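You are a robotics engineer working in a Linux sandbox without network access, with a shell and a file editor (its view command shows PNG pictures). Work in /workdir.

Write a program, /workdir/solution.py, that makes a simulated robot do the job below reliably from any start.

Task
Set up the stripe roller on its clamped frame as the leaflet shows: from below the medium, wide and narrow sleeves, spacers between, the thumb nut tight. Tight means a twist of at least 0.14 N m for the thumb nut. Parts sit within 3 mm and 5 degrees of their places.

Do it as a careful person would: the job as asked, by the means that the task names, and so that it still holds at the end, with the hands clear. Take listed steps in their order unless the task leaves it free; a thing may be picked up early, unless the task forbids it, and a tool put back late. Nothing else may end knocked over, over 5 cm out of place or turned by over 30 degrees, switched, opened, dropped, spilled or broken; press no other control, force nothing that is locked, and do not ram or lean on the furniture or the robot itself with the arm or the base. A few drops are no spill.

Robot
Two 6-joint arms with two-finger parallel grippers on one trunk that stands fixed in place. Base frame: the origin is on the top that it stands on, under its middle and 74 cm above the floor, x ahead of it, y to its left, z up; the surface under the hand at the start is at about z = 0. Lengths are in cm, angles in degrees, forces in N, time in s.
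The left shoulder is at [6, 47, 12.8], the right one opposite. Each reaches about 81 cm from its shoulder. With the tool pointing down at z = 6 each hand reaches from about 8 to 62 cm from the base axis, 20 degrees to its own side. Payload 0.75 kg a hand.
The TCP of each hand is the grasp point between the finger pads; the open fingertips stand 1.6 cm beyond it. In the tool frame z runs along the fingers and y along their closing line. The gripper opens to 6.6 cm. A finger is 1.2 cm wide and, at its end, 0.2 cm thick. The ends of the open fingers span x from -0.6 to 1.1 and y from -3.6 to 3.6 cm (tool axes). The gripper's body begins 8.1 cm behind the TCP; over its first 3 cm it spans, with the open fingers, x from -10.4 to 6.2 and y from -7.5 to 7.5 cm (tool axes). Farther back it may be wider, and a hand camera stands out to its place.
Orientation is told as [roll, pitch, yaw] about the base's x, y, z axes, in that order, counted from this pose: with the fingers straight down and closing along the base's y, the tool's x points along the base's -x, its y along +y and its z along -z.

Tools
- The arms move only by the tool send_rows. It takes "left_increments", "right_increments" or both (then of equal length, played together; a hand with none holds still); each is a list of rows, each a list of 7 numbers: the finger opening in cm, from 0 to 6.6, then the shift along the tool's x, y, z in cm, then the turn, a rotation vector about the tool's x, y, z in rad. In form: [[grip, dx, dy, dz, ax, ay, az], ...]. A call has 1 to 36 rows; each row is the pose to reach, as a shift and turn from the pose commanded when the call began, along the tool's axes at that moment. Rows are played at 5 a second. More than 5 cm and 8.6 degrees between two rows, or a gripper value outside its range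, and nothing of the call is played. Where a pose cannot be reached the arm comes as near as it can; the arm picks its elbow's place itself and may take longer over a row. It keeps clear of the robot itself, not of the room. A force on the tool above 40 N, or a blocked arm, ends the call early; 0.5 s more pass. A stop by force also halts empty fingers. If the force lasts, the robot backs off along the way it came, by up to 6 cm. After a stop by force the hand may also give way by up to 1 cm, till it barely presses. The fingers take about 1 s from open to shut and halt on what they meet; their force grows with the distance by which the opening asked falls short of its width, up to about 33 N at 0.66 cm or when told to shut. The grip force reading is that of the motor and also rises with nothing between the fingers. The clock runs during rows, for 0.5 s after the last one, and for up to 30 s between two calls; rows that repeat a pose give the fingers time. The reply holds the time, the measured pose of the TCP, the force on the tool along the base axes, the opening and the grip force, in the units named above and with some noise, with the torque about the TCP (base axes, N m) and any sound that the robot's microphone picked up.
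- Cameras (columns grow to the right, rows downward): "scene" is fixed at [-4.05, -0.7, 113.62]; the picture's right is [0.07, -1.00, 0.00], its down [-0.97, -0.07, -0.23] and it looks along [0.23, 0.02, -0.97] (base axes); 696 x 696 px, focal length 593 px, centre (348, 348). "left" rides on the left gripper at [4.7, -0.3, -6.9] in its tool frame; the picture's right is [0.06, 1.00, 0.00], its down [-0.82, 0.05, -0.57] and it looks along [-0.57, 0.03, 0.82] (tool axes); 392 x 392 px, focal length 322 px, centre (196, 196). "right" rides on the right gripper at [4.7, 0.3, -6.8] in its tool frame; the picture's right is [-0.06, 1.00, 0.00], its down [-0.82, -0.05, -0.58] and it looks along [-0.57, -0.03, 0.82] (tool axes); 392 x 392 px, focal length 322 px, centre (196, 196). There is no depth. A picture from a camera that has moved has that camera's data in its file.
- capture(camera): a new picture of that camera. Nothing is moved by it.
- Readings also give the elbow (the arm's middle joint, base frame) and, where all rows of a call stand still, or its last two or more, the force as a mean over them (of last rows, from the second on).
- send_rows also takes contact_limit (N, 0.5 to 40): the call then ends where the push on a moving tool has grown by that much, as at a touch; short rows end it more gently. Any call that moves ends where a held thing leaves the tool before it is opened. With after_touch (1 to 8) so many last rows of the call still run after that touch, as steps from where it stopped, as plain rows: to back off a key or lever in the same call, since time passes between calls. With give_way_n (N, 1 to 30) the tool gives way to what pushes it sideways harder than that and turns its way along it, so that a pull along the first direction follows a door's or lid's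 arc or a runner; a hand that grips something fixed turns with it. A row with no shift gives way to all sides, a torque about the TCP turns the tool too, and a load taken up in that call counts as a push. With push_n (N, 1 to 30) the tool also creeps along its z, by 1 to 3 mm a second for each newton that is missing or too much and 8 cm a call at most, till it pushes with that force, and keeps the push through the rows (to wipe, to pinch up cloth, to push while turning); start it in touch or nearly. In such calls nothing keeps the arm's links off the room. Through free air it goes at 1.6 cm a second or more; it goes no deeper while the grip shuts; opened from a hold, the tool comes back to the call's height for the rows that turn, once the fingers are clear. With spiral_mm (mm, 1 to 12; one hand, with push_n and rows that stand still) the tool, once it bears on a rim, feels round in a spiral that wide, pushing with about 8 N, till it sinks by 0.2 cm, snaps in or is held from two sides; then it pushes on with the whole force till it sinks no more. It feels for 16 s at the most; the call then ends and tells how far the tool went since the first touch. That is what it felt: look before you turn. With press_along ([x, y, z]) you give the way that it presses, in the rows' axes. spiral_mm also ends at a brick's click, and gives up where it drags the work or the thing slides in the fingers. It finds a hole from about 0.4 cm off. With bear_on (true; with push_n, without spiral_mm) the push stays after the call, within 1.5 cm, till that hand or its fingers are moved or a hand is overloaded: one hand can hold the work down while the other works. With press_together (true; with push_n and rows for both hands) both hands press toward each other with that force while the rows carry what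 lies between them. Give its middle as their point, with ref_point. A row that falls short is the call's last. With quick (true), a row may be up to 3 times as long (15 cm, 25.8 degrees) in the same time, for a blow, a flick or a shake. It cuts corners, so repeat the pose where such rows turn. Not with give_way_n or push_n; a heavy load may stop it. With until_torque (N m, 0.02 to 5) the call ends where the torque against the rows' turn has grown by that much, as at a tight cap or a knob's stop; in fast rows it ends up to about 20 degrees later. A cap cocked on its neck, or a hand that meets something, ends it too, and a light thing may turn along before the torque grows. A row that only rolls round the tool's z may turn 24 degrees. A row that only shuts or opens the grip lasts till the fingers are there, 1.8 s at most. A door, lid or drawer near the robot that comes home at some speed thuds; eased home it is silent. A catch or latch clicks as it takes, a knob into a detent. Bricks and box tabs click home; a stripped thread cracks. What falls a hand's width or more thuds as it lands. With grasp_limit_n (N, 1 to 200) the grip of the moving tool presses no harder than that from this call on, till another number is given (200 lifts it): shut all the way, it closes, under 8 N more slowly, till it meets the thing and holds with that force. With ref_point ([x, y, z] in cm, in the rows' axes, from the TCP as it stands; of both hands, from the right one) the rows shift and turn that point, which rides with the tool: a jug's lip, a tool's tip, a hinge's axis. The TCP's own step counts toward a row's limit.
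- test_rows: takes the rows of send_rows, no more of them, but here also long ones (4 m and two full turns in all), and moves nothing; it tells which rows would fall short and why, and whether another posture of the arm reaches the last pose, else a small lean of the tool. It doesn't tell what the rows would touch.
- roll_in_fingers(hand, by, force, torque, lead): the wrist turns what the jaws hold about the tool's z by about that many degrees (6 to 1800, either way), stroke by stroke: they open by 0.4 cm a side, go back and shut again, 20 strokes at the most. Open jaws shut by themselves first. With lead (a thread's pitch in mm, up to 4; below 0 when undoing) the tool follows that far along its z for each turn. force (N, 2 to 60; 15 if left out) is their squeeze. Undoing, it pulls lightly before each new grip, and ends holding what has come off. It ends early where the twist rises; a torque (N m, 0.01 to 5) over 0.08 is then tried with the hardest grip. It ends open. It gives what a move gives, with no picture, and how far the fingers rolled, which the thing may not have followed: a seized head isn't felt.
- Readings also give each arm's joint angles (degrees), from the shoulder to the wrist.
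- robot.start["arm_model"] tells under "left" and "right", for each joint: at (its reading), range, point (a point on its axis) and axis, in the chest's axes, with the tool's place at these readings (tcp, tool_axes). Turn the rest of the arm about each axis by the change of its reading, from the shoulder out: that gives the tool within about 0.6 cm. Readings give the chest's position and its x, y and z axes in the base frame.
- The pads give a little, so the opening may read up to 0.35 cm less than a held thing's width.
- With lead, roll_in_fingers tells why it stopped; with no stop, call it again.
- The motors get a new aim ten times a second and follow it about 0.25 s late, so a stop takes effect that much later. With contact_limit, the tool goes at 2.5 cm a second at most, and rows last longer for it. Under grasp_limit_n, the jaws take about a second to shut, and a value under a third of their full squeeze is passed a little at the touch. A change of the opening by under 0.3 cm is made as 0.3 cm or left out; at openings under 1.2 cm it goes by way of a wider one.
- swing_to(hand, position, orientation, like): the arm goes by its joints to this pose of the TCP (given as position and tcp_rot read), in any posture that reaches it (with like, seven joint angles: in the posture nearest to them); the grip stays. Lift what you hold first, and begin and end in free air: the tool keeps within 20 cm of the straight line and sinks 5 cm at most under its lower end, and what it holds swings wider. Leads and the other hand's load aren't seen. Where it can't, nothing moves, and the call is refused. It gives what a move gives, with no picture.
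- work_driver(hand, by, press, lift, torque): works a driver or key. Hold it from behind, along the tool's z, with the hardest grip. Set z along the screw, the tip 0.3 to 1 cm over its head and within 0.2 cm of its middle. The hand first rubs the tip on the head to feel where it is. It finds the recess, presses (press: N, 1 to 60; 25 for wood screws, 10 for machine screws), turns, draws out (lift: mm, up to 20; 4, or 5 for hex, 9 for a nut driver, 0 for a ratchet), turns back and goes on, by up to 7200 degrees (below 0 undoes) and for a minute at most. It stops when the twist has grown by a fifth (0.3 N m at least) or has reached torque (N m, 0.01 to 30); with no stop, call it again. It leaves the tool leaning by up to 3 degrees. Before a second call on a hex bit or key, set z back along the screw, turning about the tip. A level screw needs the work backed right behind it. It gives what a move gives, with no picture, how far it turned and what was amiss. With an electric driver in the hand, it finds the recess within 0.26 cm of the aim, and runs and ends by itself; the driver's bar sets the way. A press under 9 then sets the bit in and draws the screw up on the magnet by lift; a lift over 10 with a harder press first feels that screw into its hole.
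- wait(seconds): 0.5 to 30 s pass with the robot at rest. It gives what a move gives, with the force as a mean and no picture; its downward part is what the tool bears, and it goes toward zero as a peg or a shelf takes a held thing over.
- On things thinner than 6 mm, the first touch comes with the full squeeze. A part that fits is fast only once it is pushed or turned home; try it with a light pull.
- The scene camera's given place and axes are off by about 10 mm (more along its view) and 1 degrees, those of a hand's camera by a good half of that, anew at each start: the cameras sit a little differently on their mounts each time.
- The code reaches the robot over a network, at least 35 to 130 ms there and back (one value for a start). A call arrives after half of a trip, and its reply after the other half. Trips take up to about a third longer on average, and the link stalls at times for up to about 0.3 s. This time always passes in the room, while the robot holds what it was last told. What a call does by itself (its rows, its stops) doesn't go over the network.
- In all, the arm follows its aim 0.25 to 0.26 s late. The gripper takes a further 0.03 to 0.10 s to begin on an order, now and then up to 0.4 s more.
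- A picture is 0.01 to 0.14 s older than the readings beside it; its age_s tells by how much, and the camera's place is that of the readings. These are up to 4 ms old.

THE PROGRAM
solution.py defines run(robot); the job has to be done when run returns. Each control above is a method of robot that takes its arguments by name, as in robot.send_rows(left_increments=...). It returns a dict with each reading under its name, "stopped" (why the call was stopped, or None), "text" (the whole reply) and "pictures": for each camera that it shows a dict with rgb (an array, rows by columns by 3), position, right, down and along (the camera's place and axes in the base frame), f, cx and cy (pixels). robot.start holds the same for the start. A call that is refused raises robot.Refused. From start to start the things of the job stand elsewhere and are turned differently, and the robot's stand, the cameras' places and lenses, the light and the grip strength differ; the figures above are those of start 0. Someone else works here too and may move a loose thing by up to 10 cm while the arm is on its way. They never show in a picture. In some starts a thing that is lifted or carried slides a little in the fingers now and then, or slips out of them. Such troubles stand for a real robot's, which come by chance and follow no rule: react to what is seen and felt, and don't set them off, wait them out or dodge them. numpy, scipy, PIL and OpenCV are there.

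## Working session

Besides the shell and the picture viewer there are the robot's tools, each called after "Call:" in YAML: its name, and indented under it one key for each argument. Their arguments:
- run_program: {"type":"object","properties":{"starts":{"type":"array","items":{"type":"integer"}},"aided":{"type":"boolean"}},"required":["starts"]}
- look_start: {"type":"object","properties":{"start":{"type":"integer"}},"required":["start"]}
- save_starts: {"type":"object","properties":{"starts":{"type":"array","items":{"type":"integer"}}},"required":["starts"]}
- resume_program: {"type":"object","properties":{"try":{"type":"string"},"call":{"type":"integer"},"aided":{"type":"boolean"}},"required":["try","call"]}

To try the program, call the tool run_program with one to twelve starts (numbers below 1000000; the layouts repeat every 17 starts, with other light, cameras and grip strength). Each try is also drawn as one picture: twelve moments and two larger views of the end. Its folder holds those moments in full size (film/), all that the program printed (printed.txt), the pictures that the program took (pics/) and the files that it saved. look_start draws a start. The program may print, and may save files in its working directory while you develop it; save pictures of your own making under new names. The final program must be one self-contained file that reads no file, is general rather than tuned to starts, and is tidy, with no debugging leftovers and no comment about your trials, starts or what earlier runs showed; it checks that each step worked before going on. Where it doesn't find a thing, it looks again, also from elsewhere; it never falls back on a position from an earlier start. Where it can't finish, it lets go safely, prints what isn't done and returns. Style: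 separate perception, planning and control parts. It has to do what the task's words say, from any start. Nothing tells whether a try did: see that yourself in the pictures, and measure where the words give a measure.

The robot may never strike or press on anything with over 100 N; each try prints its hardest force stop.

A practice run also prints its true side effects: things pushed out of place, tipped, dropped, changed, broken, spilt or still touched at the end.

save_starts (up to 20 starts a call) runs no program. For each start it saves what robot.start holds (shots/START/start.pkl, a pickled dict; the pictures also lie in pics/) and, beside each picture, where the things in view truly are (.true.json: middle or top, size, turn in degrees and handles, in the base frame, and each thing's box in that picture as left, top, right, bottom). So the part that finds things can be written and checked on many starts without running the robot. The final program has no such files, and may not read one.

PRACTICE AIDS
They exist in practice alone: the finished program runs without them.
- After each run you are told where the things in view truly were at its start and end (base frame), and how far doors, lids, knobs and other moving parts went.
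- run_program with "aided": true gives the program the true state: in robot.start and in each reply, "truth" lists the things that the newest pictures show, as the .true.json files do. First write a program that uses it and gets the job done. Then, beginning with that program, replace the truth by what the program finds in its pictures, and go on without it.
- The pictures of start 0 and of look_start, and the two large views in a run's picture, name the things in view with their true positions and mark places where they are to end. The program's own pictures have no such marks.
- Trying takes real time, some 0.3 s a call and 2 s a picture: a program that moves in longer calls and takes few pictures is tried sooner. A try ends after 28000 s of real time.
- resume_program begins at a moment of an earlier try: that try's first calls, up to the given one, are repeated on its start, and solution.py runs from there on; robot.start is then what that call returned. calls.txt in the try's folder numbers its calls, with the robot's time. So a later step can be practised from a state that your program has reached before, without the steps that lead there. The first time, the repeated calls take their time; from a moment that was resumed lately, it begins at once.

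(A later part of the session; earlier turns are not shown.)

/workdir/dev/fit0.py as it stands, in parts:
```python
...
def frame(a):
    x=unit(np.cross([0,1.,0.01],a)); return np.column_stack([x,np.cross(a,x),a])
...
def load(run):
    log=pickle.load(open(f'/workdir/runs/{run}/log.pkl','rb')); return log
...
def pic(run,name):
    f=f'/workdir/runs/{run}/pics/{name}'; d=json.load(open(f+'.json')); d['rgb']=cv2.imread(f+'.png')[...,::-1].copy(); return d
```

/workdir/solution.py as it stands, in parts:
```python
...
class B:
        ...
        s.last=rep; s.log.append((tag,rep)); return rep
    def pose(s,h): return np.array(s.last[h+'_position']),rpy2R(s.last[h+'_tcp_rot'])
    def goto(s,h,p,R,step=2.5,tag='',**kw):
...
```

View /workdir/dev/s.png

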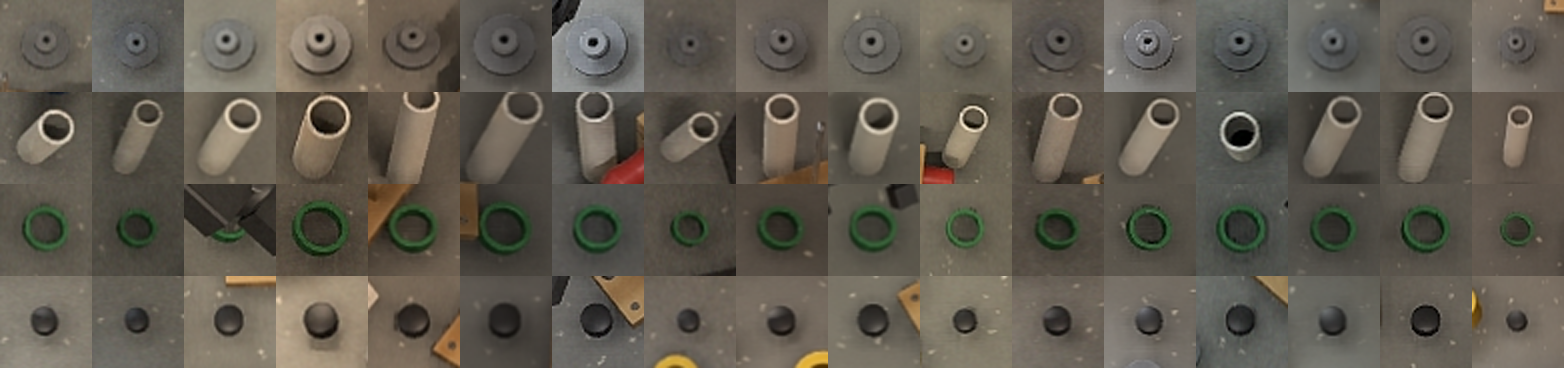

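```bash
mkdir -p /workdir/dev/src; cd /workdir/dev/src; cat > 10_geometry.py <<'E'
"""Set up the stripe roller on its clamped frame.

The scene camera finds the parts. One hand picks each of them, guided by its own
camera, and threads it on while the other hand's camera watches from the side.
Lengths are in cm and angles in radians, unless a name says otherwise.
"""
from dataclasses import dataclass, field, replace
from functools import cached_property
from itertools import product

import cv2
import numpy as np
from scipy.spatial.transform import Rotation

# ======================================================================== geometry

UP = np.array([0.0, 0.0, 1.0])
DEG = np.pi / 180
FINGERS_DOWN = np.diag([-1.0, 1.0, -1.0])


def unit(v):
    return v / np.maximum(np.linalg.norm(v, axis=-1, keepdims=True), 1e-12)


def turn(rotvec):
    return Rotation.from_rotvec(rotvec).as_matrix()


def turn_vector(matrix):
    return Rotation.from_matrix(matrix).as_rotvec()


def turn_onto(a, b):
    """The smallest rotation that takes direction a to direction b."""
    normal = np.cross(a, b)
    return turn(unit(normal) * np.arctan2(np.linalg.norm(normal), a @ b))


def angle_between(a, b):
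    return float(np.arctan2(np.linalg.norm(np.cross(a, b)), a @ b))


def heading(azimuth):
    return np.array([np.cos(azimuth), np.sin(azimuth), 0.0])


def tool_axes(azimuth, tilt):
    """Fingers leaning from straight down towards the azimuth, closing level."""
    return turn(UP * azimuth) @ turn([0, -tilt, 0]) @ FINGERS_DOWN


def box_corners(low, high):
    return np.array(list(product(*zip(low, high))), float)


class Pose:
    """A rigid placement: origin p and axes R (columns)."""

    def __init__(self, p=(0, 0, 0), R=None):
        self.p = np.array(p, float)
        self.R = np.eye(3) if R is None else R

    @property
    def axis(self):
        return self.R[:, 2]

    def __matmul__(self, other):
        return Pose(self.place(other.p), self.R @ other.R)

    def inverse(self):
        return Pose(-self.p @ self.R, self.R.T)

    def place(self, points):
        return np.asarray(points, float) @ self.R.T + self.p

    def local(self, points):
        return (np.asarray(points, float) - self.p) @ self.R

    def shifted(self, shift):
        return Pose(self.p + shift, self.R)

    def turned(self, rotation, centre):
        return Pose(centre + rotation @ (self.p - centre), rotation @ self.R)

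    def towards(self, other, share):
        spin = turn(share * turn_vector(other.R @ self.R.T))
        return Pose(self.p + share * (other.p - self.p), spin @ self.R)


E
cat > 20_things.py <<'E'
# ======================================================================== the things

def chamfered(*corners):
    """Section of a turned body from (radius, height, chamfer) corners, anticlockwise."""
    points = np.array(corners, float)
    section = []
    for i, (r, h, cut) in enumerate(points):
        here = np.array([r, h])
        ends = (points[i - 1, :2], points[(i + 1) % len(points), :2])
        section += [here + cut * unit(end - here) for end in ends] if cut else [here]
    return np.array(section)


def ring(bore, radius, height, inner_cut, outer_cut):
    return chamfered((bore, 0, inner_cut), (radius, 0, outer_cut),
                     (radius, height, outer_cut), (bore, height, inner_cut))


@dataclass(frozen=True, eq=False)
class Part:
    """A turned part. Its origin is the middle of the face that is lowest on the roller."""
    name: str
    colour: str
    section: np.ndarray
    seat: float            # height of its origin on the finished roller
    entry: float           # height at which it meets what it has to fit
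    grip_width: float
    grip_height: float     # height of the fingertips' middle over its origin

    @property
    def radius(self):
        return self.section[:, 0].max()

    @property
    def height(self):
        return self.section[:, 1].max()


WASHER_TOP, ROD_TIP, ROD_RADIUS = 4.27, 18.9, 0.3
FLANGE, BOSS, TUBE_LENGTH = 0.9, 1.2, 12.0
TUBE_FOOT = WASHER_TOP + FLANGE
TUBE_TOP = TUBE_FOOT + TUBE_LENGTH

CAP_SECTION = chamfered((0.33, 0, 0.12), (2.4, 0, 0.08), (2.4, FLANGE, 0.08), (1.17, FLANGE, 0),
                        (1.17, FLANGE + BOSS, 0.1), (0.33, FLANGE + BOSS, 0.12))
UPPER_CAP_SECTION = (CAP_SECTION * [1, -1] + [0, FLANGE + BOSS])[::-1]


def sleeve(name, height, seat):
    return Part(name, "yellow", ring(1.53, 2.7, height, 0.12, 0.17), seat, TUBE_TOP, 5.4,
                max(0.6, height / 2 - 0.6))


def spacer(name, colour, height, seat):
    return Part(name, colour, ring(1.53, 2.0, height, 0.12, 0.08), seat, TUBE_TOP, 4.0,
                max(0.6, height / 2 - 0.4))


GREY_CAP = Part("grey end cap", "grey", CAP_SECTION, WASHER_TOP, ROD_TIP, 2.34, 1.45)
TUBE = Part("core tube", "white", ring(1.2, 1.5, TUBE_LENGTH, 0.04, 0.04),
            TUBE_FOOT, TUBE_FOOT + BOSS, 3.0, 8.6)
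MEDIUM = sleeve("medium sleeve", 2.5, TUBE_FOOT)
BLUE = spacer("blue spacer", "blue", 2.4, MEDIUM.seat + MEDIUM.height)
WIDE = sleeve("wide sleeve", 4.2, BLUE.seat + BLUE.height)
GREEN = spacer("green spacer", "green", 1.4, WIDE.seat + WIDE.height)
NARROW = sleeve("narrow sleeve", 1.4, GREEN.seat + GREEN.height)
ORANGE_CAP = Part("orange end cap", "orange", UPPER_CAP_SECTION, TUBE_TOP - BOSS, ROD_TIP, 4.8, 1.45)
NUT = Part("thumb nut", "black", chamfered((0, 0, 0), (1.4, 0, 0.12), (1.4, 1.6, 0.12), (0, 1.6, 0)),
           TUBE_TOP + FLANGE, ROD_TIP, 2.8, 0.45)
LEAFLET_ORDER = (GREY_CAP, TUBE, MEDIUM, BLUE, WIDE, GREEN, NARROW, ORANGE_CAP, NUT)
SLEEVES = (MEDIUM, WIDE, NARROW)

# The frame: origin on the table under the rod, handle along -y. Boxes are (low, high).
ROD_SECTION = chamfered((0, WASHER_TOP, 0), (ROD_RADIUS, WASHER_TOP, 0),
                        (ROD_RADIUS, ROD_TIP, 0.07), (0, ROD_TIP, 0))
WASHER_SECTION = ring(0, 0.9, 0.15, 0, 0) + [0, WASHER_TOP - 0.15]
BOARD = ((-4.5, -22.0, 0.0), (4.5, 4.0, 1.6))
POST = ((-3.0, -18.0, 1.6), (3.0, -14.5, 13.3))
HANDLE = ((-1.4, -21.4, 9.75), (1.4, -8.8, 12.55))
WIRES = (((-0.3, -5.3, 2.0), (0.3, -4.7, 11.45)), ((-0.3, -9.0, 10.85), (0.3, -4.7, 11.45)),
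         ((-0.3, -5.0, 2.0), (0.3, 0.3, 2.9)))

# The leaflet is a tent: origin at the middle of its front foot, x towards its back.
LEAFLET_HALF_WIDTH, LEAFLET_DEPTH, LEAFLET_RIDGE = 21.0, 19.3, (9.65, 26.5)

# The hand, in tool axes.
OPEN = 6.6
FINGERTIP = np.array([0.34, 0.0, 1.6])
HAND_BOXES = (((-2.5, -7.5, -11.3), (3.5, 7.5, -8.1)),        # rail
              ((3.5, -0.8, -11.3), (6.2, 0.8, -8.6)),         # bracket
              ((-10.4, -2.3, -14.5), (-3.0, 2.3, -10.0)),     # block on the far side
              ((-2.8, -2.8, -23.0), (2.8, 2.8, -11.3)))       # wrist


def finger_slice(side, width, back):
    """Near-inner, far-inner, far-outer and near-outer corner of a finger, `back` behind its tip."""
    near, far = 0.84 + 0.19 * back, -0.16 - 0.367 * back
    inner = width / 2 + 0.1 * back
    outer = width / 2 + 0.134 + min(0.47 * back, 2.0 + 0.04 * back)
    return np.array([[x, side * y, FINGERTIP[2] - back]
                     for x, y in ((near, inner), (far, inner), (far, outer), (near, outer))])


E
cat > 30_vision.py <<'E'
# ======================================================================== perception: pictures

# hue, hue tolerance (degrees) and least saturation after white balance
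HUES = {"yellow": (48, 9, 0.45), "orange": (22, 6, 0.62), "blue": (220, 20, 0.3),
        "green": (133, 30, 0.25), "red": (2, 9, 0.45), "wood": (32, 7, 0.33)}


def ramp(x, low, high):
    return np.clip((x - low) / (high - low), 0, 1)


def lookup(image, uv):
    """Bilinear samples of an image at points of any leading shape; zero outside it."""
    flat = uv.reshape(len(uv), -1, 2).astype(np.float32)
    return cv2.remap(image, flat, None, cv2.INTER_LINEAR).reshape(uv.shape[:-1] + image.shape[2:])


def camera_pose(picture):
    left, _, right = np.linalg.svd(np.column_stack([picture[k] for k in ("right", "down", "along")]))
    return Pose(picture["position"], left @ right)


class View:
    """A picture, its camera's pose, and the pixels that something in front makes useless."""

    def __init__(self, picture, pose=None):
        self.rgb = np.asarray(picture["rgb"], np.float32)
        self.pose = pose or camera_pose(picture)
        self.f = picture["f"]
        self.centre = np.array([picture["cx"], picture["cy"]]) - 0.5
        self.clear = np.zeros(self.rgb.shape[:2], np.float32)
        self.clear[3:-3, 3:-3] = 1
        self._colours = {}

    def project(self, points):
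        q = self.pose.local(points)
        return self.f * q[..., :2] / np.maximum(q[..., 2:], 0.5) + self.centre

    def on_level(self, uv, height):
        """Where the rays through pixels meet a level plane."""
        uv = np.asarray(uv, float)
        rays = np.concatenate([(uv - self.centre) / self.f, np.ones_like(uv[..., :1])], -1) @ self.pose.R.T
        return self.pose.p + rays * (height - self.pose.p[2]) / np.minimum(rays[..., 2:], -1e-3)

    def without(self, hulls, margin=2):
        """The same view with the outlines of some convex bodies (corner lists) masked."""
        other = object.__new__(View)
        other.__dict__.update(self.__dict__, clear=self.clear.copy())
        for corners in hulls:
            corners = corners[self.pose.local(corners)[:, 2] > 0.5]
            if len(corners) > 2:
                outline = cv2.convexHull(np.round(self.project(corners)).astype(np.int32))
                cv2.fillConvexPoly(other.clear, outline, 0)
                cv2.polylines(other.clear, [outline], True, 0, 2 * margin + 1)
        return other

    @cached_property
    def channels(self):
        """Brightness and two colour differences, on a scale with even noise."""
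        r, g, b = np.moveaxis(np.sqrt(self.rgb + 8), 2, 0)
        return cv2.GaussianBlur(np.dstack([(r + g + b) / 3, 0.8 * (r - g), 0.8 * b - 0.4 * (r + g)]),
                                (0, 0), 0.7)

    @cached_property
    def edges(self):
        """Edge direction as a doubled angle, of length near 1 on a clear edge."""
        gx = cv2.Sobel(self.channels, cv2.CV_32F, 1, 0) / 8
        gy = cv2.Sobel(self.channels, cv2.CV_32F, 0, 1) / 8
        xx, xy, yy = (gx * gx).sum(2), (gx * gy).sum(2), (gy * gy).sum(2)
        return np.dstack([xx - yy, 2 * xy]) / (xx + yy + 0.04)[..., None]

    @cached_property
    def hsv(self):
        """Hue, saturation and value, with the commonest dull colour as grey of value 1."""
        smooth = cv2.GaussianBlur(self.rgb, (0, 0), 0.9) + 2
        value = smooth.max(2)
        dull = (smooth.min(2) > 0.68 * value) & (value > 50) & (value < 235)
        if dull.sum() < 100:
            dull[:] = True
        cast = np.median(smooth[dull] / smooth[dull].mean(1, keepdims=True), 0)
        return cv2.cvtColor((smooth / cast / np.median(value[dull])).astype(np.float32), cv2.COLOR_RGB2HSV)

    def colour(self, name):
        """How well each pixel suits a colour, from 0 to 1."""
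        if name not in self._colours:
            hue, saturation, value = np.moveaxis(self.hsv, 2, 0)
            dull = 1 - ramp(saturation, 0.25, 0.4)
            if name in HUES:
                middle, tolerance, least = HUES[name]
                off = np.abs((hue - middle + 180) % 360 - 180)
                suits = (1 - ramp(off, 0.7 * tolerance, 1.3 * tolerance)) * ramp(saturation, least - 0.1, least + 0.05)
            elif name == "black":
                suits = (1 - ramp(value, 0.55, 1.0)) * (1 - ramp(saturation, 0.4, 0.55))
            elif name == "white":
                suits = dull * ramp(value, 0.45, 1.3)
            elif name == "paper":
                suits = dull * ramp(value, 1.2, 1.6)
            else:
                suits = dull * ramp(value, 0.15, 0.4)
            self._colours[name] = suits.astype(np.float32)
        return self._colours[name]


# ======================================================================== perception: shapes

class Shape:
    """Turned bodies on one axis, boxes, and loose straight edges, in their own frame."""

    def __init__(self, bodies=(), boxes=(), lines=(), patches=()):
        self.bodies = bodies      # (section, colour or None)
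        self.boxes = boxes        # only hide things
        self.lines = lines        # (start, end)
        self.patches = patches    # (points, colour)

    def hides(self, eye, points):
        """Which points the shape hides from the eye."""
        ray = points - eye
        ray = np.where(np.abs(ray) < 1e-9, 1e-9, ray)
        reach = 1 - 0.06 / np.linalg.norm(ray, axis=1)
        hidden = np.zeros(len(points), bool)
        for low, high in self.boxes:
            t = (np.array([low, high])[:, None] - eye) / ray
            enter, leave = t.min(0).max(1), t.max(0).min(1)
            hidden |= (enter < np.minimum(leave, reach - 0.01)) & (leave > 0)
        if not self.bodies:
            return hidden
        faces = np.vstack([np.hstack([s, np.roll(s, -1, 0)]) for s, _ in self.bodies])
        flat = np.abs(faces[:, 1] - faces[:, 3]) < 1e-6
        a, b, c, rise = (ray[:, :2] ** 2).sum(1), ray[:, :2] @ eye[:2], eye[:2] @ eye[:2], ray[:, 2]
        r0, h0, r1, _ = faces[flat].T[..., None]
        t = (h0 - eye[2]) / rise
        r = np.sqrt(np.maximum(a * t * t + 2 * b * t + c, 0))
        hidden |= ((t > 0) & (t < reach) & ((r - r0) * (r - r1) < 0)).any(0)
        r0, h0, r1, h1 = faces[~flat].T[..., None]
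        slope = (r1 - r0) / (h1 - h0)
        at_eye = r0 + slope * (eye[2] - h0)
        a, b, c = a - (slope * rise) ** 2 + 1e-9, b - at_eye * slope * rise, c - at_eye ** 2
        root = np.sqrt(np.maximum(b * b - a * c, 0))
        for t in ((-b - root) / a, (-b + root) / a):
            h = eye[2] + t * rise
            hidden |= ((root > 0) & (t > 0) & (t < reach) & ((h - h0) * (h - h1) < 0)).any(0)
        return hidden

    def outline(self, eye, f):
        """Visible edge points about 3 px apart: rows of place, direction and weight."""
        rows = []

        def add_line(start, end):
            seen = f * angle_between(start - eye, end - eye)
            count = int(np.clip(seen / 3, 1, 80))
            share = (np.arange(count)[:, None] + 0.5) / count
            rows.append(np.hstack([start + share * (end - start), np.tile([*unit(end - start), 1], (count, 1))]))

        for start, end in self.lines:
            add_line(np.array(start, float), np.array(end, float))
        facing, away = np.arctan2(eye[1], eye[0]), np.hypot(eye[0], eye[1])
        for section, _ in self.bodies:
            step = np.roll(section, -1, 0) - section
            normal = unit(np.column_stack([step[:, 1], -step[:, 0]]))
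            for i, (r, h) in enumerate(section):
                if r <= 0:
                    continue
                count = int(np.clip(2 * r * f / np.hypot(away, eye[2] - h), 12, 120))
                angle = np.arange(count) * 2 * np.pi / count
                to_eye = np.column_stack([away * np.cos(angle) - r, np.full(count, eye[2] - h)])
                before, after = to_eye @ normal[i - 1] > 0, to_eye @ normal[i] > 0
                at_wall = min(abs(normal[i - 1, 1]), abs(normal[i, 1])) < 0.1
                weight = np.where(before != after, 1.0, 0.4 * (before & at_wall))
                cos, sin, zero = np.cos(angle + facing), np.sin(angle + facing), np.zeros(count)
                rows.append(np.column_stack([r * cos, r * sin, zero + h, -sin, cos, zero, weight])[weight > 0])
                if normal[i, 0] > 0.99 and away > r:
                    for side in (-1, 1):
                        foot = r * heading(facing + side * np.arccos(r / away)) + h * UP
                        add_line(foot, foot + step[i, 1] * UP)
        rows = np.vstack(rows)
        return rows[~self.hides(eye, rows[:, :3])]

    def surface(self, eye):
        """Visible points on the faces, by colour."""
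        found = list(self.patches)
        around = np.array([heading(a) for a in np.arange(16) * np.pi / 8])
        for section, colour in self.bodies:
            spots = [a + (b - a) * (k + 0.5) / n for a, b in zip(section, np.roll(section, -1, 0))
                     for n in [int(np.linalg.norm(b - a) / 1.5 + 0.85)] for k in range(n)]
            if colour:
                found.append((np.vstack([r * around + h * UP for r, h in spots if r > 0]), colour))
        return [(points[~self.hides(eye, points)], colour) for points, colour in found]


def loop(corners):
    return list(zip(corners, np.roll(corners, -1, 0)))


def top_of(box):
    return box_corners(*box)[[1, 3, 7, 5]]


def spread(corners, count=5):
    """Points inside a parallelogram."""
    shares = (np.arange(count) + 0.5) / count
    return np.array([corners[0] + u * (corners[1] - corners[0]) + v * (corners[3] - corners[0])
                     for u, v in product(shares, shares)])


def part_shape(part):
    return Shape([(part.section, part.colour)])


def roller_shape(fitted, with_frame):
    """The rod with the parts that are on it, and if asked the frame around it."""
    bodies = [(ROD_SECTION, None), (WASHER_SECTION, None)]
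    bodies += [(part.section + [0, part.seat], part.colour) for part in fitted]
    if not with_frame:
        return Shape(bodies)
    handle = np.array([[0, y, HANDLE[1][2] + 0.02] for y in (-10.5, -11.5, -12.5, -13.5, -19.0, -20.0)])
    return Shape(bodies, (POST, HANDLE), loop(top_of(BOARD)) + loop(top_of(POST)),
                 [(spread(top_of(BOARD)), "wood"), (spread(top_of(POST), 3), "wood"), (handle, "red")])


def leaflet_page():
    (back, high), half = LEAFLET_RIDGE, LEAFLET_HALF_WIDTH
    return np.array([[0, -half, 0], [0, half, 0], [back, half, high], [back, -half, high]], float)


def fingers_shape(width):
    """The edges of both fingers that their own camera sees."""
    lines = []
    for side in (-1, 1):
        tip, near, far = (finger_slice(side, width, back) for back in (0, 2.3, 5.5))
        lines += [(tip[0], tip[1]), (tip[1], far[1]), (tip[3], near[3]), (tip[0], near[0])]
    return Shape(lines=lines)


def finger_hulls(tool, width):
    return [tool.place(np.vstack([finger_slice(side, width, back) for back in (0, 2, 4.5, 6, 7.5)]))
            for side in (-1, 1)]


# ======================================================================== perception: fitting

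@dataclass
class Guess:
    """Where a shape may be: spreads of shift and turn along its own axes, about a pivot."""
    pose: Pose
    shift: tuple
    tilt: float
    spin: float = 0.0
    pivot: tuple = (0, 0, 0)

    @property
    def spreads(self):
        return np.maximum([*np.broadcast_to(self.shift, 3), self.tilt, self.tilt, self.spin], 1e-5)

    def moved(self, x):
        rotation, pivot = turn(x[3:]), np.array(self.pivot, float)
        return self.pose @ Pose(x[:3] + pivot - rotation @ pivot, rotation)


@dataclass
class Fit:
    pose: Pose
    covariance: np.ndarray   # of the pivot's shift and of the turn, in base axes
    pivot: np.ndarray
    support: float           # share of the visible outline that lies on an edge
    colour: float            # how well the faces have their colour
    seen: float              # share of the outline that is in view
    score: float

    def covariance_at(self, point):
        """Covariance of the shift at another point of the shape, and of the turn."""
        carry = np.eye(6)
        carry[:3, 3:] = np.cross(point - self.pivot, np.eye(3))
        return carry @ self.covariance @ carry.T


def traced(view, shape, pose, pivot, screens):
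    """The outline in the picture: own points, weights, pixels, normals, and how a move shifts them."""
    rows = shape.outline(pose.local(view.pose.p), view.f)
    points = pose.place(rows[:, :3])
    keep = view.pose.local(points)[:, 2] > 1
    for other, where in screens:
        keep &= ~other.hides(where.local(view.pose.p), where.local(points))
    rows, points = rows[keep], points[keep]
    uv = view.project(points)
    along = unit(view.project(points + 0.01 * rows[:, 3:6] @ pose.R.T) - uv)
    normal = np.column_stack([-along[:, 1], along[:, 0]])
    depth = view.pose.local(points)[:, 2:]
    pull = np.hstack([normal * view.f, -((uv - view.centre) * normal).sum(1, keepdims=True)]) / depth
    pull = pull @ view.pose.R.T @ pose.R
    return rows[:, :3], rows[:, 6], uv, normal, np.hstack([pull, np.cross(rows[:, :3] - pivot, pull)])


def nearest_edges(view, uv, normal, span):
    """Offset along each normal to the most fitting edge, and that edge's strength."""
    offsets = np.arange(-span - 1, span + 1.25, 0.5)
    across = np.column_stack([normal[:, 1], -normal[:, 0]])
    centres = uv[:, None] + offsets[:, None] * normal[:, None]
    limit = np.array(view.clear.shape[::-1]) - 1
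    values = sum(lookup(view.channels, np.clip(centres + k * across[:, None], 0, limit)) for k in (-1, 0, 1)) / 3
    slope = np.linalg.norm(values[:, 2:] - values[:, :-2], axis=2)
    before, here, after, offsets = slope[:, :-2], slope[:, 1:-1], slope[:, 2:], offsets[2:-2]
    peaks = here * (here >= before) * (here > after)
    best = np.arange(len(uv)), (np.sqrt(peaks) * np.exp(-0.5 * (offsets / span) ** 2)).argmax(1)
    bend = np.minimum(before[best] - 2 * here[best] + after[best], -1e-6)
    return offsets[best[1]] + 0.5 * np.clip(0.5 * (before[best] - after[best]) / bend, -1, 1), peaks[best]


def candidates(view, shape, guess, screens, count, budget):
    """Best moves from a grid over the guess's spread, and the grid's step in pixels."""
    points, weight, uv, normal, jacobian = traced(view, shape, guess.pose, guess.pivot, screens)
    near = np.flatnonzero((np.abs(uv - view.centre) < view.centre + 30).all(1))
    if len(near) < 8:
        return [], 0
    near = near[np.linspace(0, len(near) - 1, min(len(near), 150)).astype(int)]
    points, weight, normal = points[near], weight[near], normal[near]
    scaled = jacobian[near] * guess.spreads
    power, modes = np.linalg.eigh(scaled.T @ scaled / len(near))
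    sizes, step = np.sqrt(np.maximum(power, 1e-9)), 1.5
    while np.prod(2 * np.floor(2.6 * sizes / step) + 1) > budget:
        step *= 1.1
    axes = [np.arange(-n, n + 1) * step / size for size in sizes for n in [int(2.6 * size / step)]]
    grid = np.stack(np.meshgrid(*axes), -1).reshape(-1, 6)
    grid = grid[(grid ** 2).sum(1) < 9]
    moves = grid @ modes.T * guess.spreads
    edges = cv2.GaussianBlur(view.edges * view.clear[..., None], (0, 0), 0.6 * step)
    wanted = np.column_stack([normal[:, 0] ** 2 - normal[:, 1] ** 2, 2 * normal[:, 0] * normal[:, 1]])
    wanted *= weight[:, None] / weight.sum() * max(1.0, 0.5 * step)
    faces = [face for face in shape.surface(guess.pose.local(view.pose.p)) if len(face[0])]
    to_camera, pivot = view.pose.inverse() @ guess.pose, np.array(guess.pivot, float)
    scores = -0.004 * (grid ** 2).sum(1)
    for start in range(0, len(grid), 4000):
        chunk = slice(start, start + 4000)
        spins = (to_camera.R @ turn(moves[chunk, 3:])).astype(np.float32)
        origins = to_camera.place(moves[chunk, :3] + pivot).astype(np.float32)

        def pixels(own):
            q = (own - pivot).astype(np.float32) @ spins.transpose(0, 2, 1) + origins[:, None]
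            return q[..., :2] / np.maximum(q[..., 2:], 0.5) * np.float32(view.f) + view.centre.astype(np.float32)

        scores[chunk] += lookup(edges, pixels(points)).reshape(len(spins), -1) @ wanted.ravel()
        for own, colour in faces:
            suits = lookup(view.colour(colour) * view.clear, pixels(own[::len(own) // 30 + 1]))
            scores[chunk] += 0.4 * suits.mean(1) / len(faces)
    best = []
    for _ in range(count):
        k = scores.argmax()
        if np.isfinite(scores[k]):
            best.append(moves[k])
            scores[np.linalg.norm((grid - grid[k]) * sizes, axis=1) < 1.8 * step] = -np.inf
    return best, step


def refine(view, shape, guess, x, span, screens):
    """Pull the outline onto the picture's edges, starting from move x."""
    prior = np.diag(guess.spreads ** -2.0)
    spans = [s for s in (12, 9, 7, 5, 4, 3, 2.5) if s <= span] + [2, 2, 1.5, 1.5]
    for span in spans:
        pose = guess.moved(x)
        _, weight, uv, normal, jacobian = traced(view, shape, pose, guess.pivot, screens)
        clear = lookup(view.clear, uv) > 0.99 if len(uv) else np.zeros(0, bool)
        if clear.sum() < 8:
            return None
        seen = weight[clear].sum() / weight.sum()
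        weight, jacobian = weight[clear], jacobian[clear]
        offset, strength = nearest_edges(view, uv[clear], normal[clear], span)
        sure = ramp(strength, 0.06, 0.25)
        trust = weight * sure * min(1.0, 60 / weight.sum()) / 0.35 ** 2
        change = np.zeros(6)
        for _ in range(5):
            miss = offset - jacobian @ change
            robust = trust / (1 + (miss / (0.28 * span)) ** 2)
            information = jacobian.T @ (jacobian * robust[:, None]) + prior
            change += np.linalg.solve(information, jacobian.T @ (robust * miss) - prior @ (x + change))
        x = x + change
    pose = guess.moved(x)
    support = float(weight @ (sure * np.exp(-(miss / 1.0) ** 2)) / weight.sum())
    suits = []
    for own, colour in shape.surface(pose.local(view.pose.p)):
        uv = view.project(pose.place(own))
        if len(uv):
            suits += list(lookup(view.colour(colour), uv)[lookup(view.clear, uv) > 0.99])
    colour = float(np.mean(suits)) if suits else 0.5
    to_base = np.kron(np.eye(2), pose.R)
    score = (support + 0.4 * colour) * min(1.0, seen / 0.5) ** 0.25 - 0.004 * x @ prior @ x
    return Fit(pose, to_base @ np.linalg.inv(information) @ to_base.T, pose.place(guess.pivot),
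               support, colour, seen, score)


def fit_shape(view, shape, guess, screens=(), count=4, budget=40000):
    """The best fit of a shape near a guess, or None. Screens are (shape, pose) in front of it."""
    moves, step = candidates(view, shape, guess, screens, count, budget)
    fits = [refine(view, shape, guess, x, 1.5 * step + 1, screens) for x in moves]
    return max(filter(None, fits), key=lambda fit: fit.score, default=None)


E
cd ..; cat > build.py <<'E'
import glob,sys
src=''.join(open(f).read() for f in sorted(glob.glob('/workdir/dev/src/*.py'))).rstrip()+'\n'
open('/workdir/dev/sol.py','w').write(src)
if len(sys.argv)>1:
    extra=''.join(open('/workdir/dev/'+f).read() for f in sys.argv[1:] if f!='final')
    open('/workdir/solution.py','w').write(src+extra)
E
cat > viz.py <<'E'
import numpy as np, cv2, json
def pic(run,name):
    f=f'/workdir/runs/{run}/pics/{name}'; d=json.load(open(f+'.json')); d['rgb']=cv2.imread(f+'.png')[...,::-1].copy(); return d
def overlay(S,view,items,z=1,gamma=0.7,text='',im=None):
    if im is None: im=cv2.resize((255*(view.rgb[...,::-1]/255)**gamma).astype('u1'),None,fx=z,fy=z,interpolation=cv2.INTER_CUBIC)
    for shape,pose,*scr in items:
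        if pose is None: continue
        _,w,uv,n,_=S.traced(view,shape,pose,(0,0,0),scr[0] if scr else ())
        if not len(uv): continue
        cl=S.lookup(view.clear,uv)>.99; off,st=S.nearest_edges(view,uv,n,1.5)
        for p,c,o,s in zip(uv,cl,off,st):
            if abs(p).max()<2000: cv2.circle(im,(int((p[0]+.5)*z),int((p[1]+.5)*z)),0 if z<2 else 1,(255,128,0) if not c else (0,255,0) if s>.12 and abs(o)<.9 else (0,0,255),-1)
    for i,t in enumerate(text.split('\n')): cv2.putText(im,t,(3,im.shape[0]-6-14*i),0,0.42,(0,255,255),1)
    return im
def grid(ims,out='/workdir/dev/s.png',cols=4):
    ims=list(ims)
    while len(ims)%cols: ims.append(ims[0]*0)
    cv2.imwrite(out,np.vstack([np.hstack(ims[i:i+cols]) for i in range(0,len(ims),cols)]))
E
cat > t1.py <<'E'
import sol as S, time
from sol import *
from viz import *
np.set_printoptions(precision=2,suppress=True,linewidth=200)
T={'narrow':(NARROW,[30,32.1,0]),'wide':(WIDE,[33.5,20.6,0]),'medium':(MEDIUM,[21.6,13.5,0]),'blue':(BLUE,[22.4,-22.5,0]),'green':(GREEN,[19.4,-30,0]),'core':(TUBE,[14.9,-20.5,0]),'grey':(GREY_CAP,[40.5,-6,0]),'orange':(ORANGE_CAP,[34.2,-32,0]),'thumb':(NUT,[35.5,10.9,0])}
ims=[]
def fm(v):
    cv2.fillPoly(v.clear,[np.array([[0,140],[92,120],[98,170],[25,392],[0,392]]),np.array([[392,150],[295,115],[288,170],[365,392],[392,392]])],0); return v
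r='005_start0';q='003_start0'
for run,n,k in [(r,'008_left','narrow'),(r,'033_left','medium'),(r,'123_right','green'),(r,'111_right','core'),(r,'044_left','grey'),(r,'048_left','grey'),(q,'018_right','orange'),(q,'030_left','thumb')]:
    v=fm(View(pic(run,n))); part,c=T[k]; t=time.time(); f=fit_shape(v,part_shape(part),Guess(Pose(c),(1.5,1.5,.8),3*DEG,pivot=(0,0,part.height/2)))
    print(n,k,f.pose.p-c,f.pose.axis/DEG,'%.2f %.2f %.2f'%(f.support,f.colour,f.seen),np.sqrt(np.diag(f.covariance))*[1,1,1,57,57,57],'%.1fs'%(time.time()-t))
    ims.append(overlay(S,v,[(part_shape(part),f.pose)]))
for n in ['058_left','064_left','068_left','078_left','086_right','090_right','093_right','103_right']:
    v=fm(View(pic(r,n))); sh=roller_shape([],True); c=[30.4,-1.94,0]; t=time.time(); f=fit_shape(v,sh,Guess(Pose(c),(1.2,1.2,.8),2.5*DEG,3*DEG,pivot=(0,0,15)))
    print(n,f.pose.place([0,0,ROD_TIP])-c,f.pose.axis/DEG,'%.2f %.2f %.2f'%(f.support,f.colour,f.seen),np.sqrt(np.diag(f.covariance))*[1,1,1,57,57,57],'%.1fs'%(time.time()-t))
    ims.append(overlay(S,v,[(sh,f.pose)]))
grid(ims)
E
python3 build.py; python3 t1.py
```

```text
008_left narrow [-1.09 -0.56  0.87] [-3.14 -2.52 57.15] 0.93 0.94 0.96 [0.01 0.01 0.01 0.14 0.13 0.01] 0.2s
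033_left medium [-1.33 -0.2   0.7 ] [-3.93 -0.52 57.16] 0.89 0.95 0.89 [0.01 0.01 0.01 0.11 0.14 0.01] 0.2s
123_right green [0.03 0.35 0.34] [-0.65 -2.15 57.25] 0.87 0.97 1.00 [0.01 0.01 0.01 0.18 0.19 0.01] 0.1s
111_right core [-0.48  1.04  0.19] [ 0.86 -1.29 57.27] 0.81 0.32 1.00 [0.01 0.02 0.02 0.12 0.07 0.  ] 0.1s
044_left grey [-0.78  0.52  0.26] [-4.6  -0.35 57.11] 0.52 0.97 1.00 [0.   0.02 0.02 0.27 0.25 0.02] 0.1s
048_left grey [-1.11  0.17 -0.6 ] [-3.49 -4.4  57.02] 0.45 0.95 1.00 [0.01 0.03 0.02 0.29 0.3  0.03] 0.1s
018_right orange [2.88 2.78 0.48] [-1.01 -2.7  57.22] 0.92 0.93 1.00 [0.01 0.01 0.01 0.18 0.17 0.01] 0.2s
030_left thumb [-0.56 -1.27  0.04] [-3.24 -2.23 57.16] 0.92 1.00 1.00 [0.02 0.02 0.02 0.35 0.38 0.02] 0.1s
058_left [-2.59 -0.98 19.01] [-5.66 -1.42 57.  ] 0.81 0.70 0.87 [0.01 0.02 0.02 0.11 0.07 0.09] 0.1s
064_left [-2.56 -0.65 18.58] [-5.74 -1.68 56.98] 0.82 0.96 0.80 [0.01 0.03 0.02 0.12 0.06 0.08] 0.1s
068_left [-1.42 -0.56 18.89] [-5.68 -1.55 56.99] 0.81 0.91 0.37 [0.04 0.09 0.03 0.06 0.07 0.12] 0.2s
078_left [-0.84 -0.71 19.15] [-3.93 -1.45 57.14] 0.84 0.95 0.70 [0.01 0.03 0.03 0.08 0.05 0.06] 0.1s
086_right [ 0.4   0.71 18.81] [ 0.15 -2.42 57.24] 0.82 0.90 0.73 [0.01 0.01 0.03 0.08 0.07 0.08] 0.1s
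090_right [ 0.43  0.57 19.18] [ 0.84 -2.98 57.21] 0.81 0.98 0.58 [0.01 0.02 0.03 0.06 0.06 0.16] 0.1s
093_right [ 0.38  1.13 19.05] [ 1.71 -1.78 57.24] 0.77 0.50 0.22 [0.07 0.12 0.04 1.61 0.99 2.98] 0.1s
103_right [ 0.08  0.85 18.66] [ 0.52 -2.24 57.25] 0.83 0.89 0.47 [0.03 0.05 0.05 0.1  0.06 0.19] 0.2s
```

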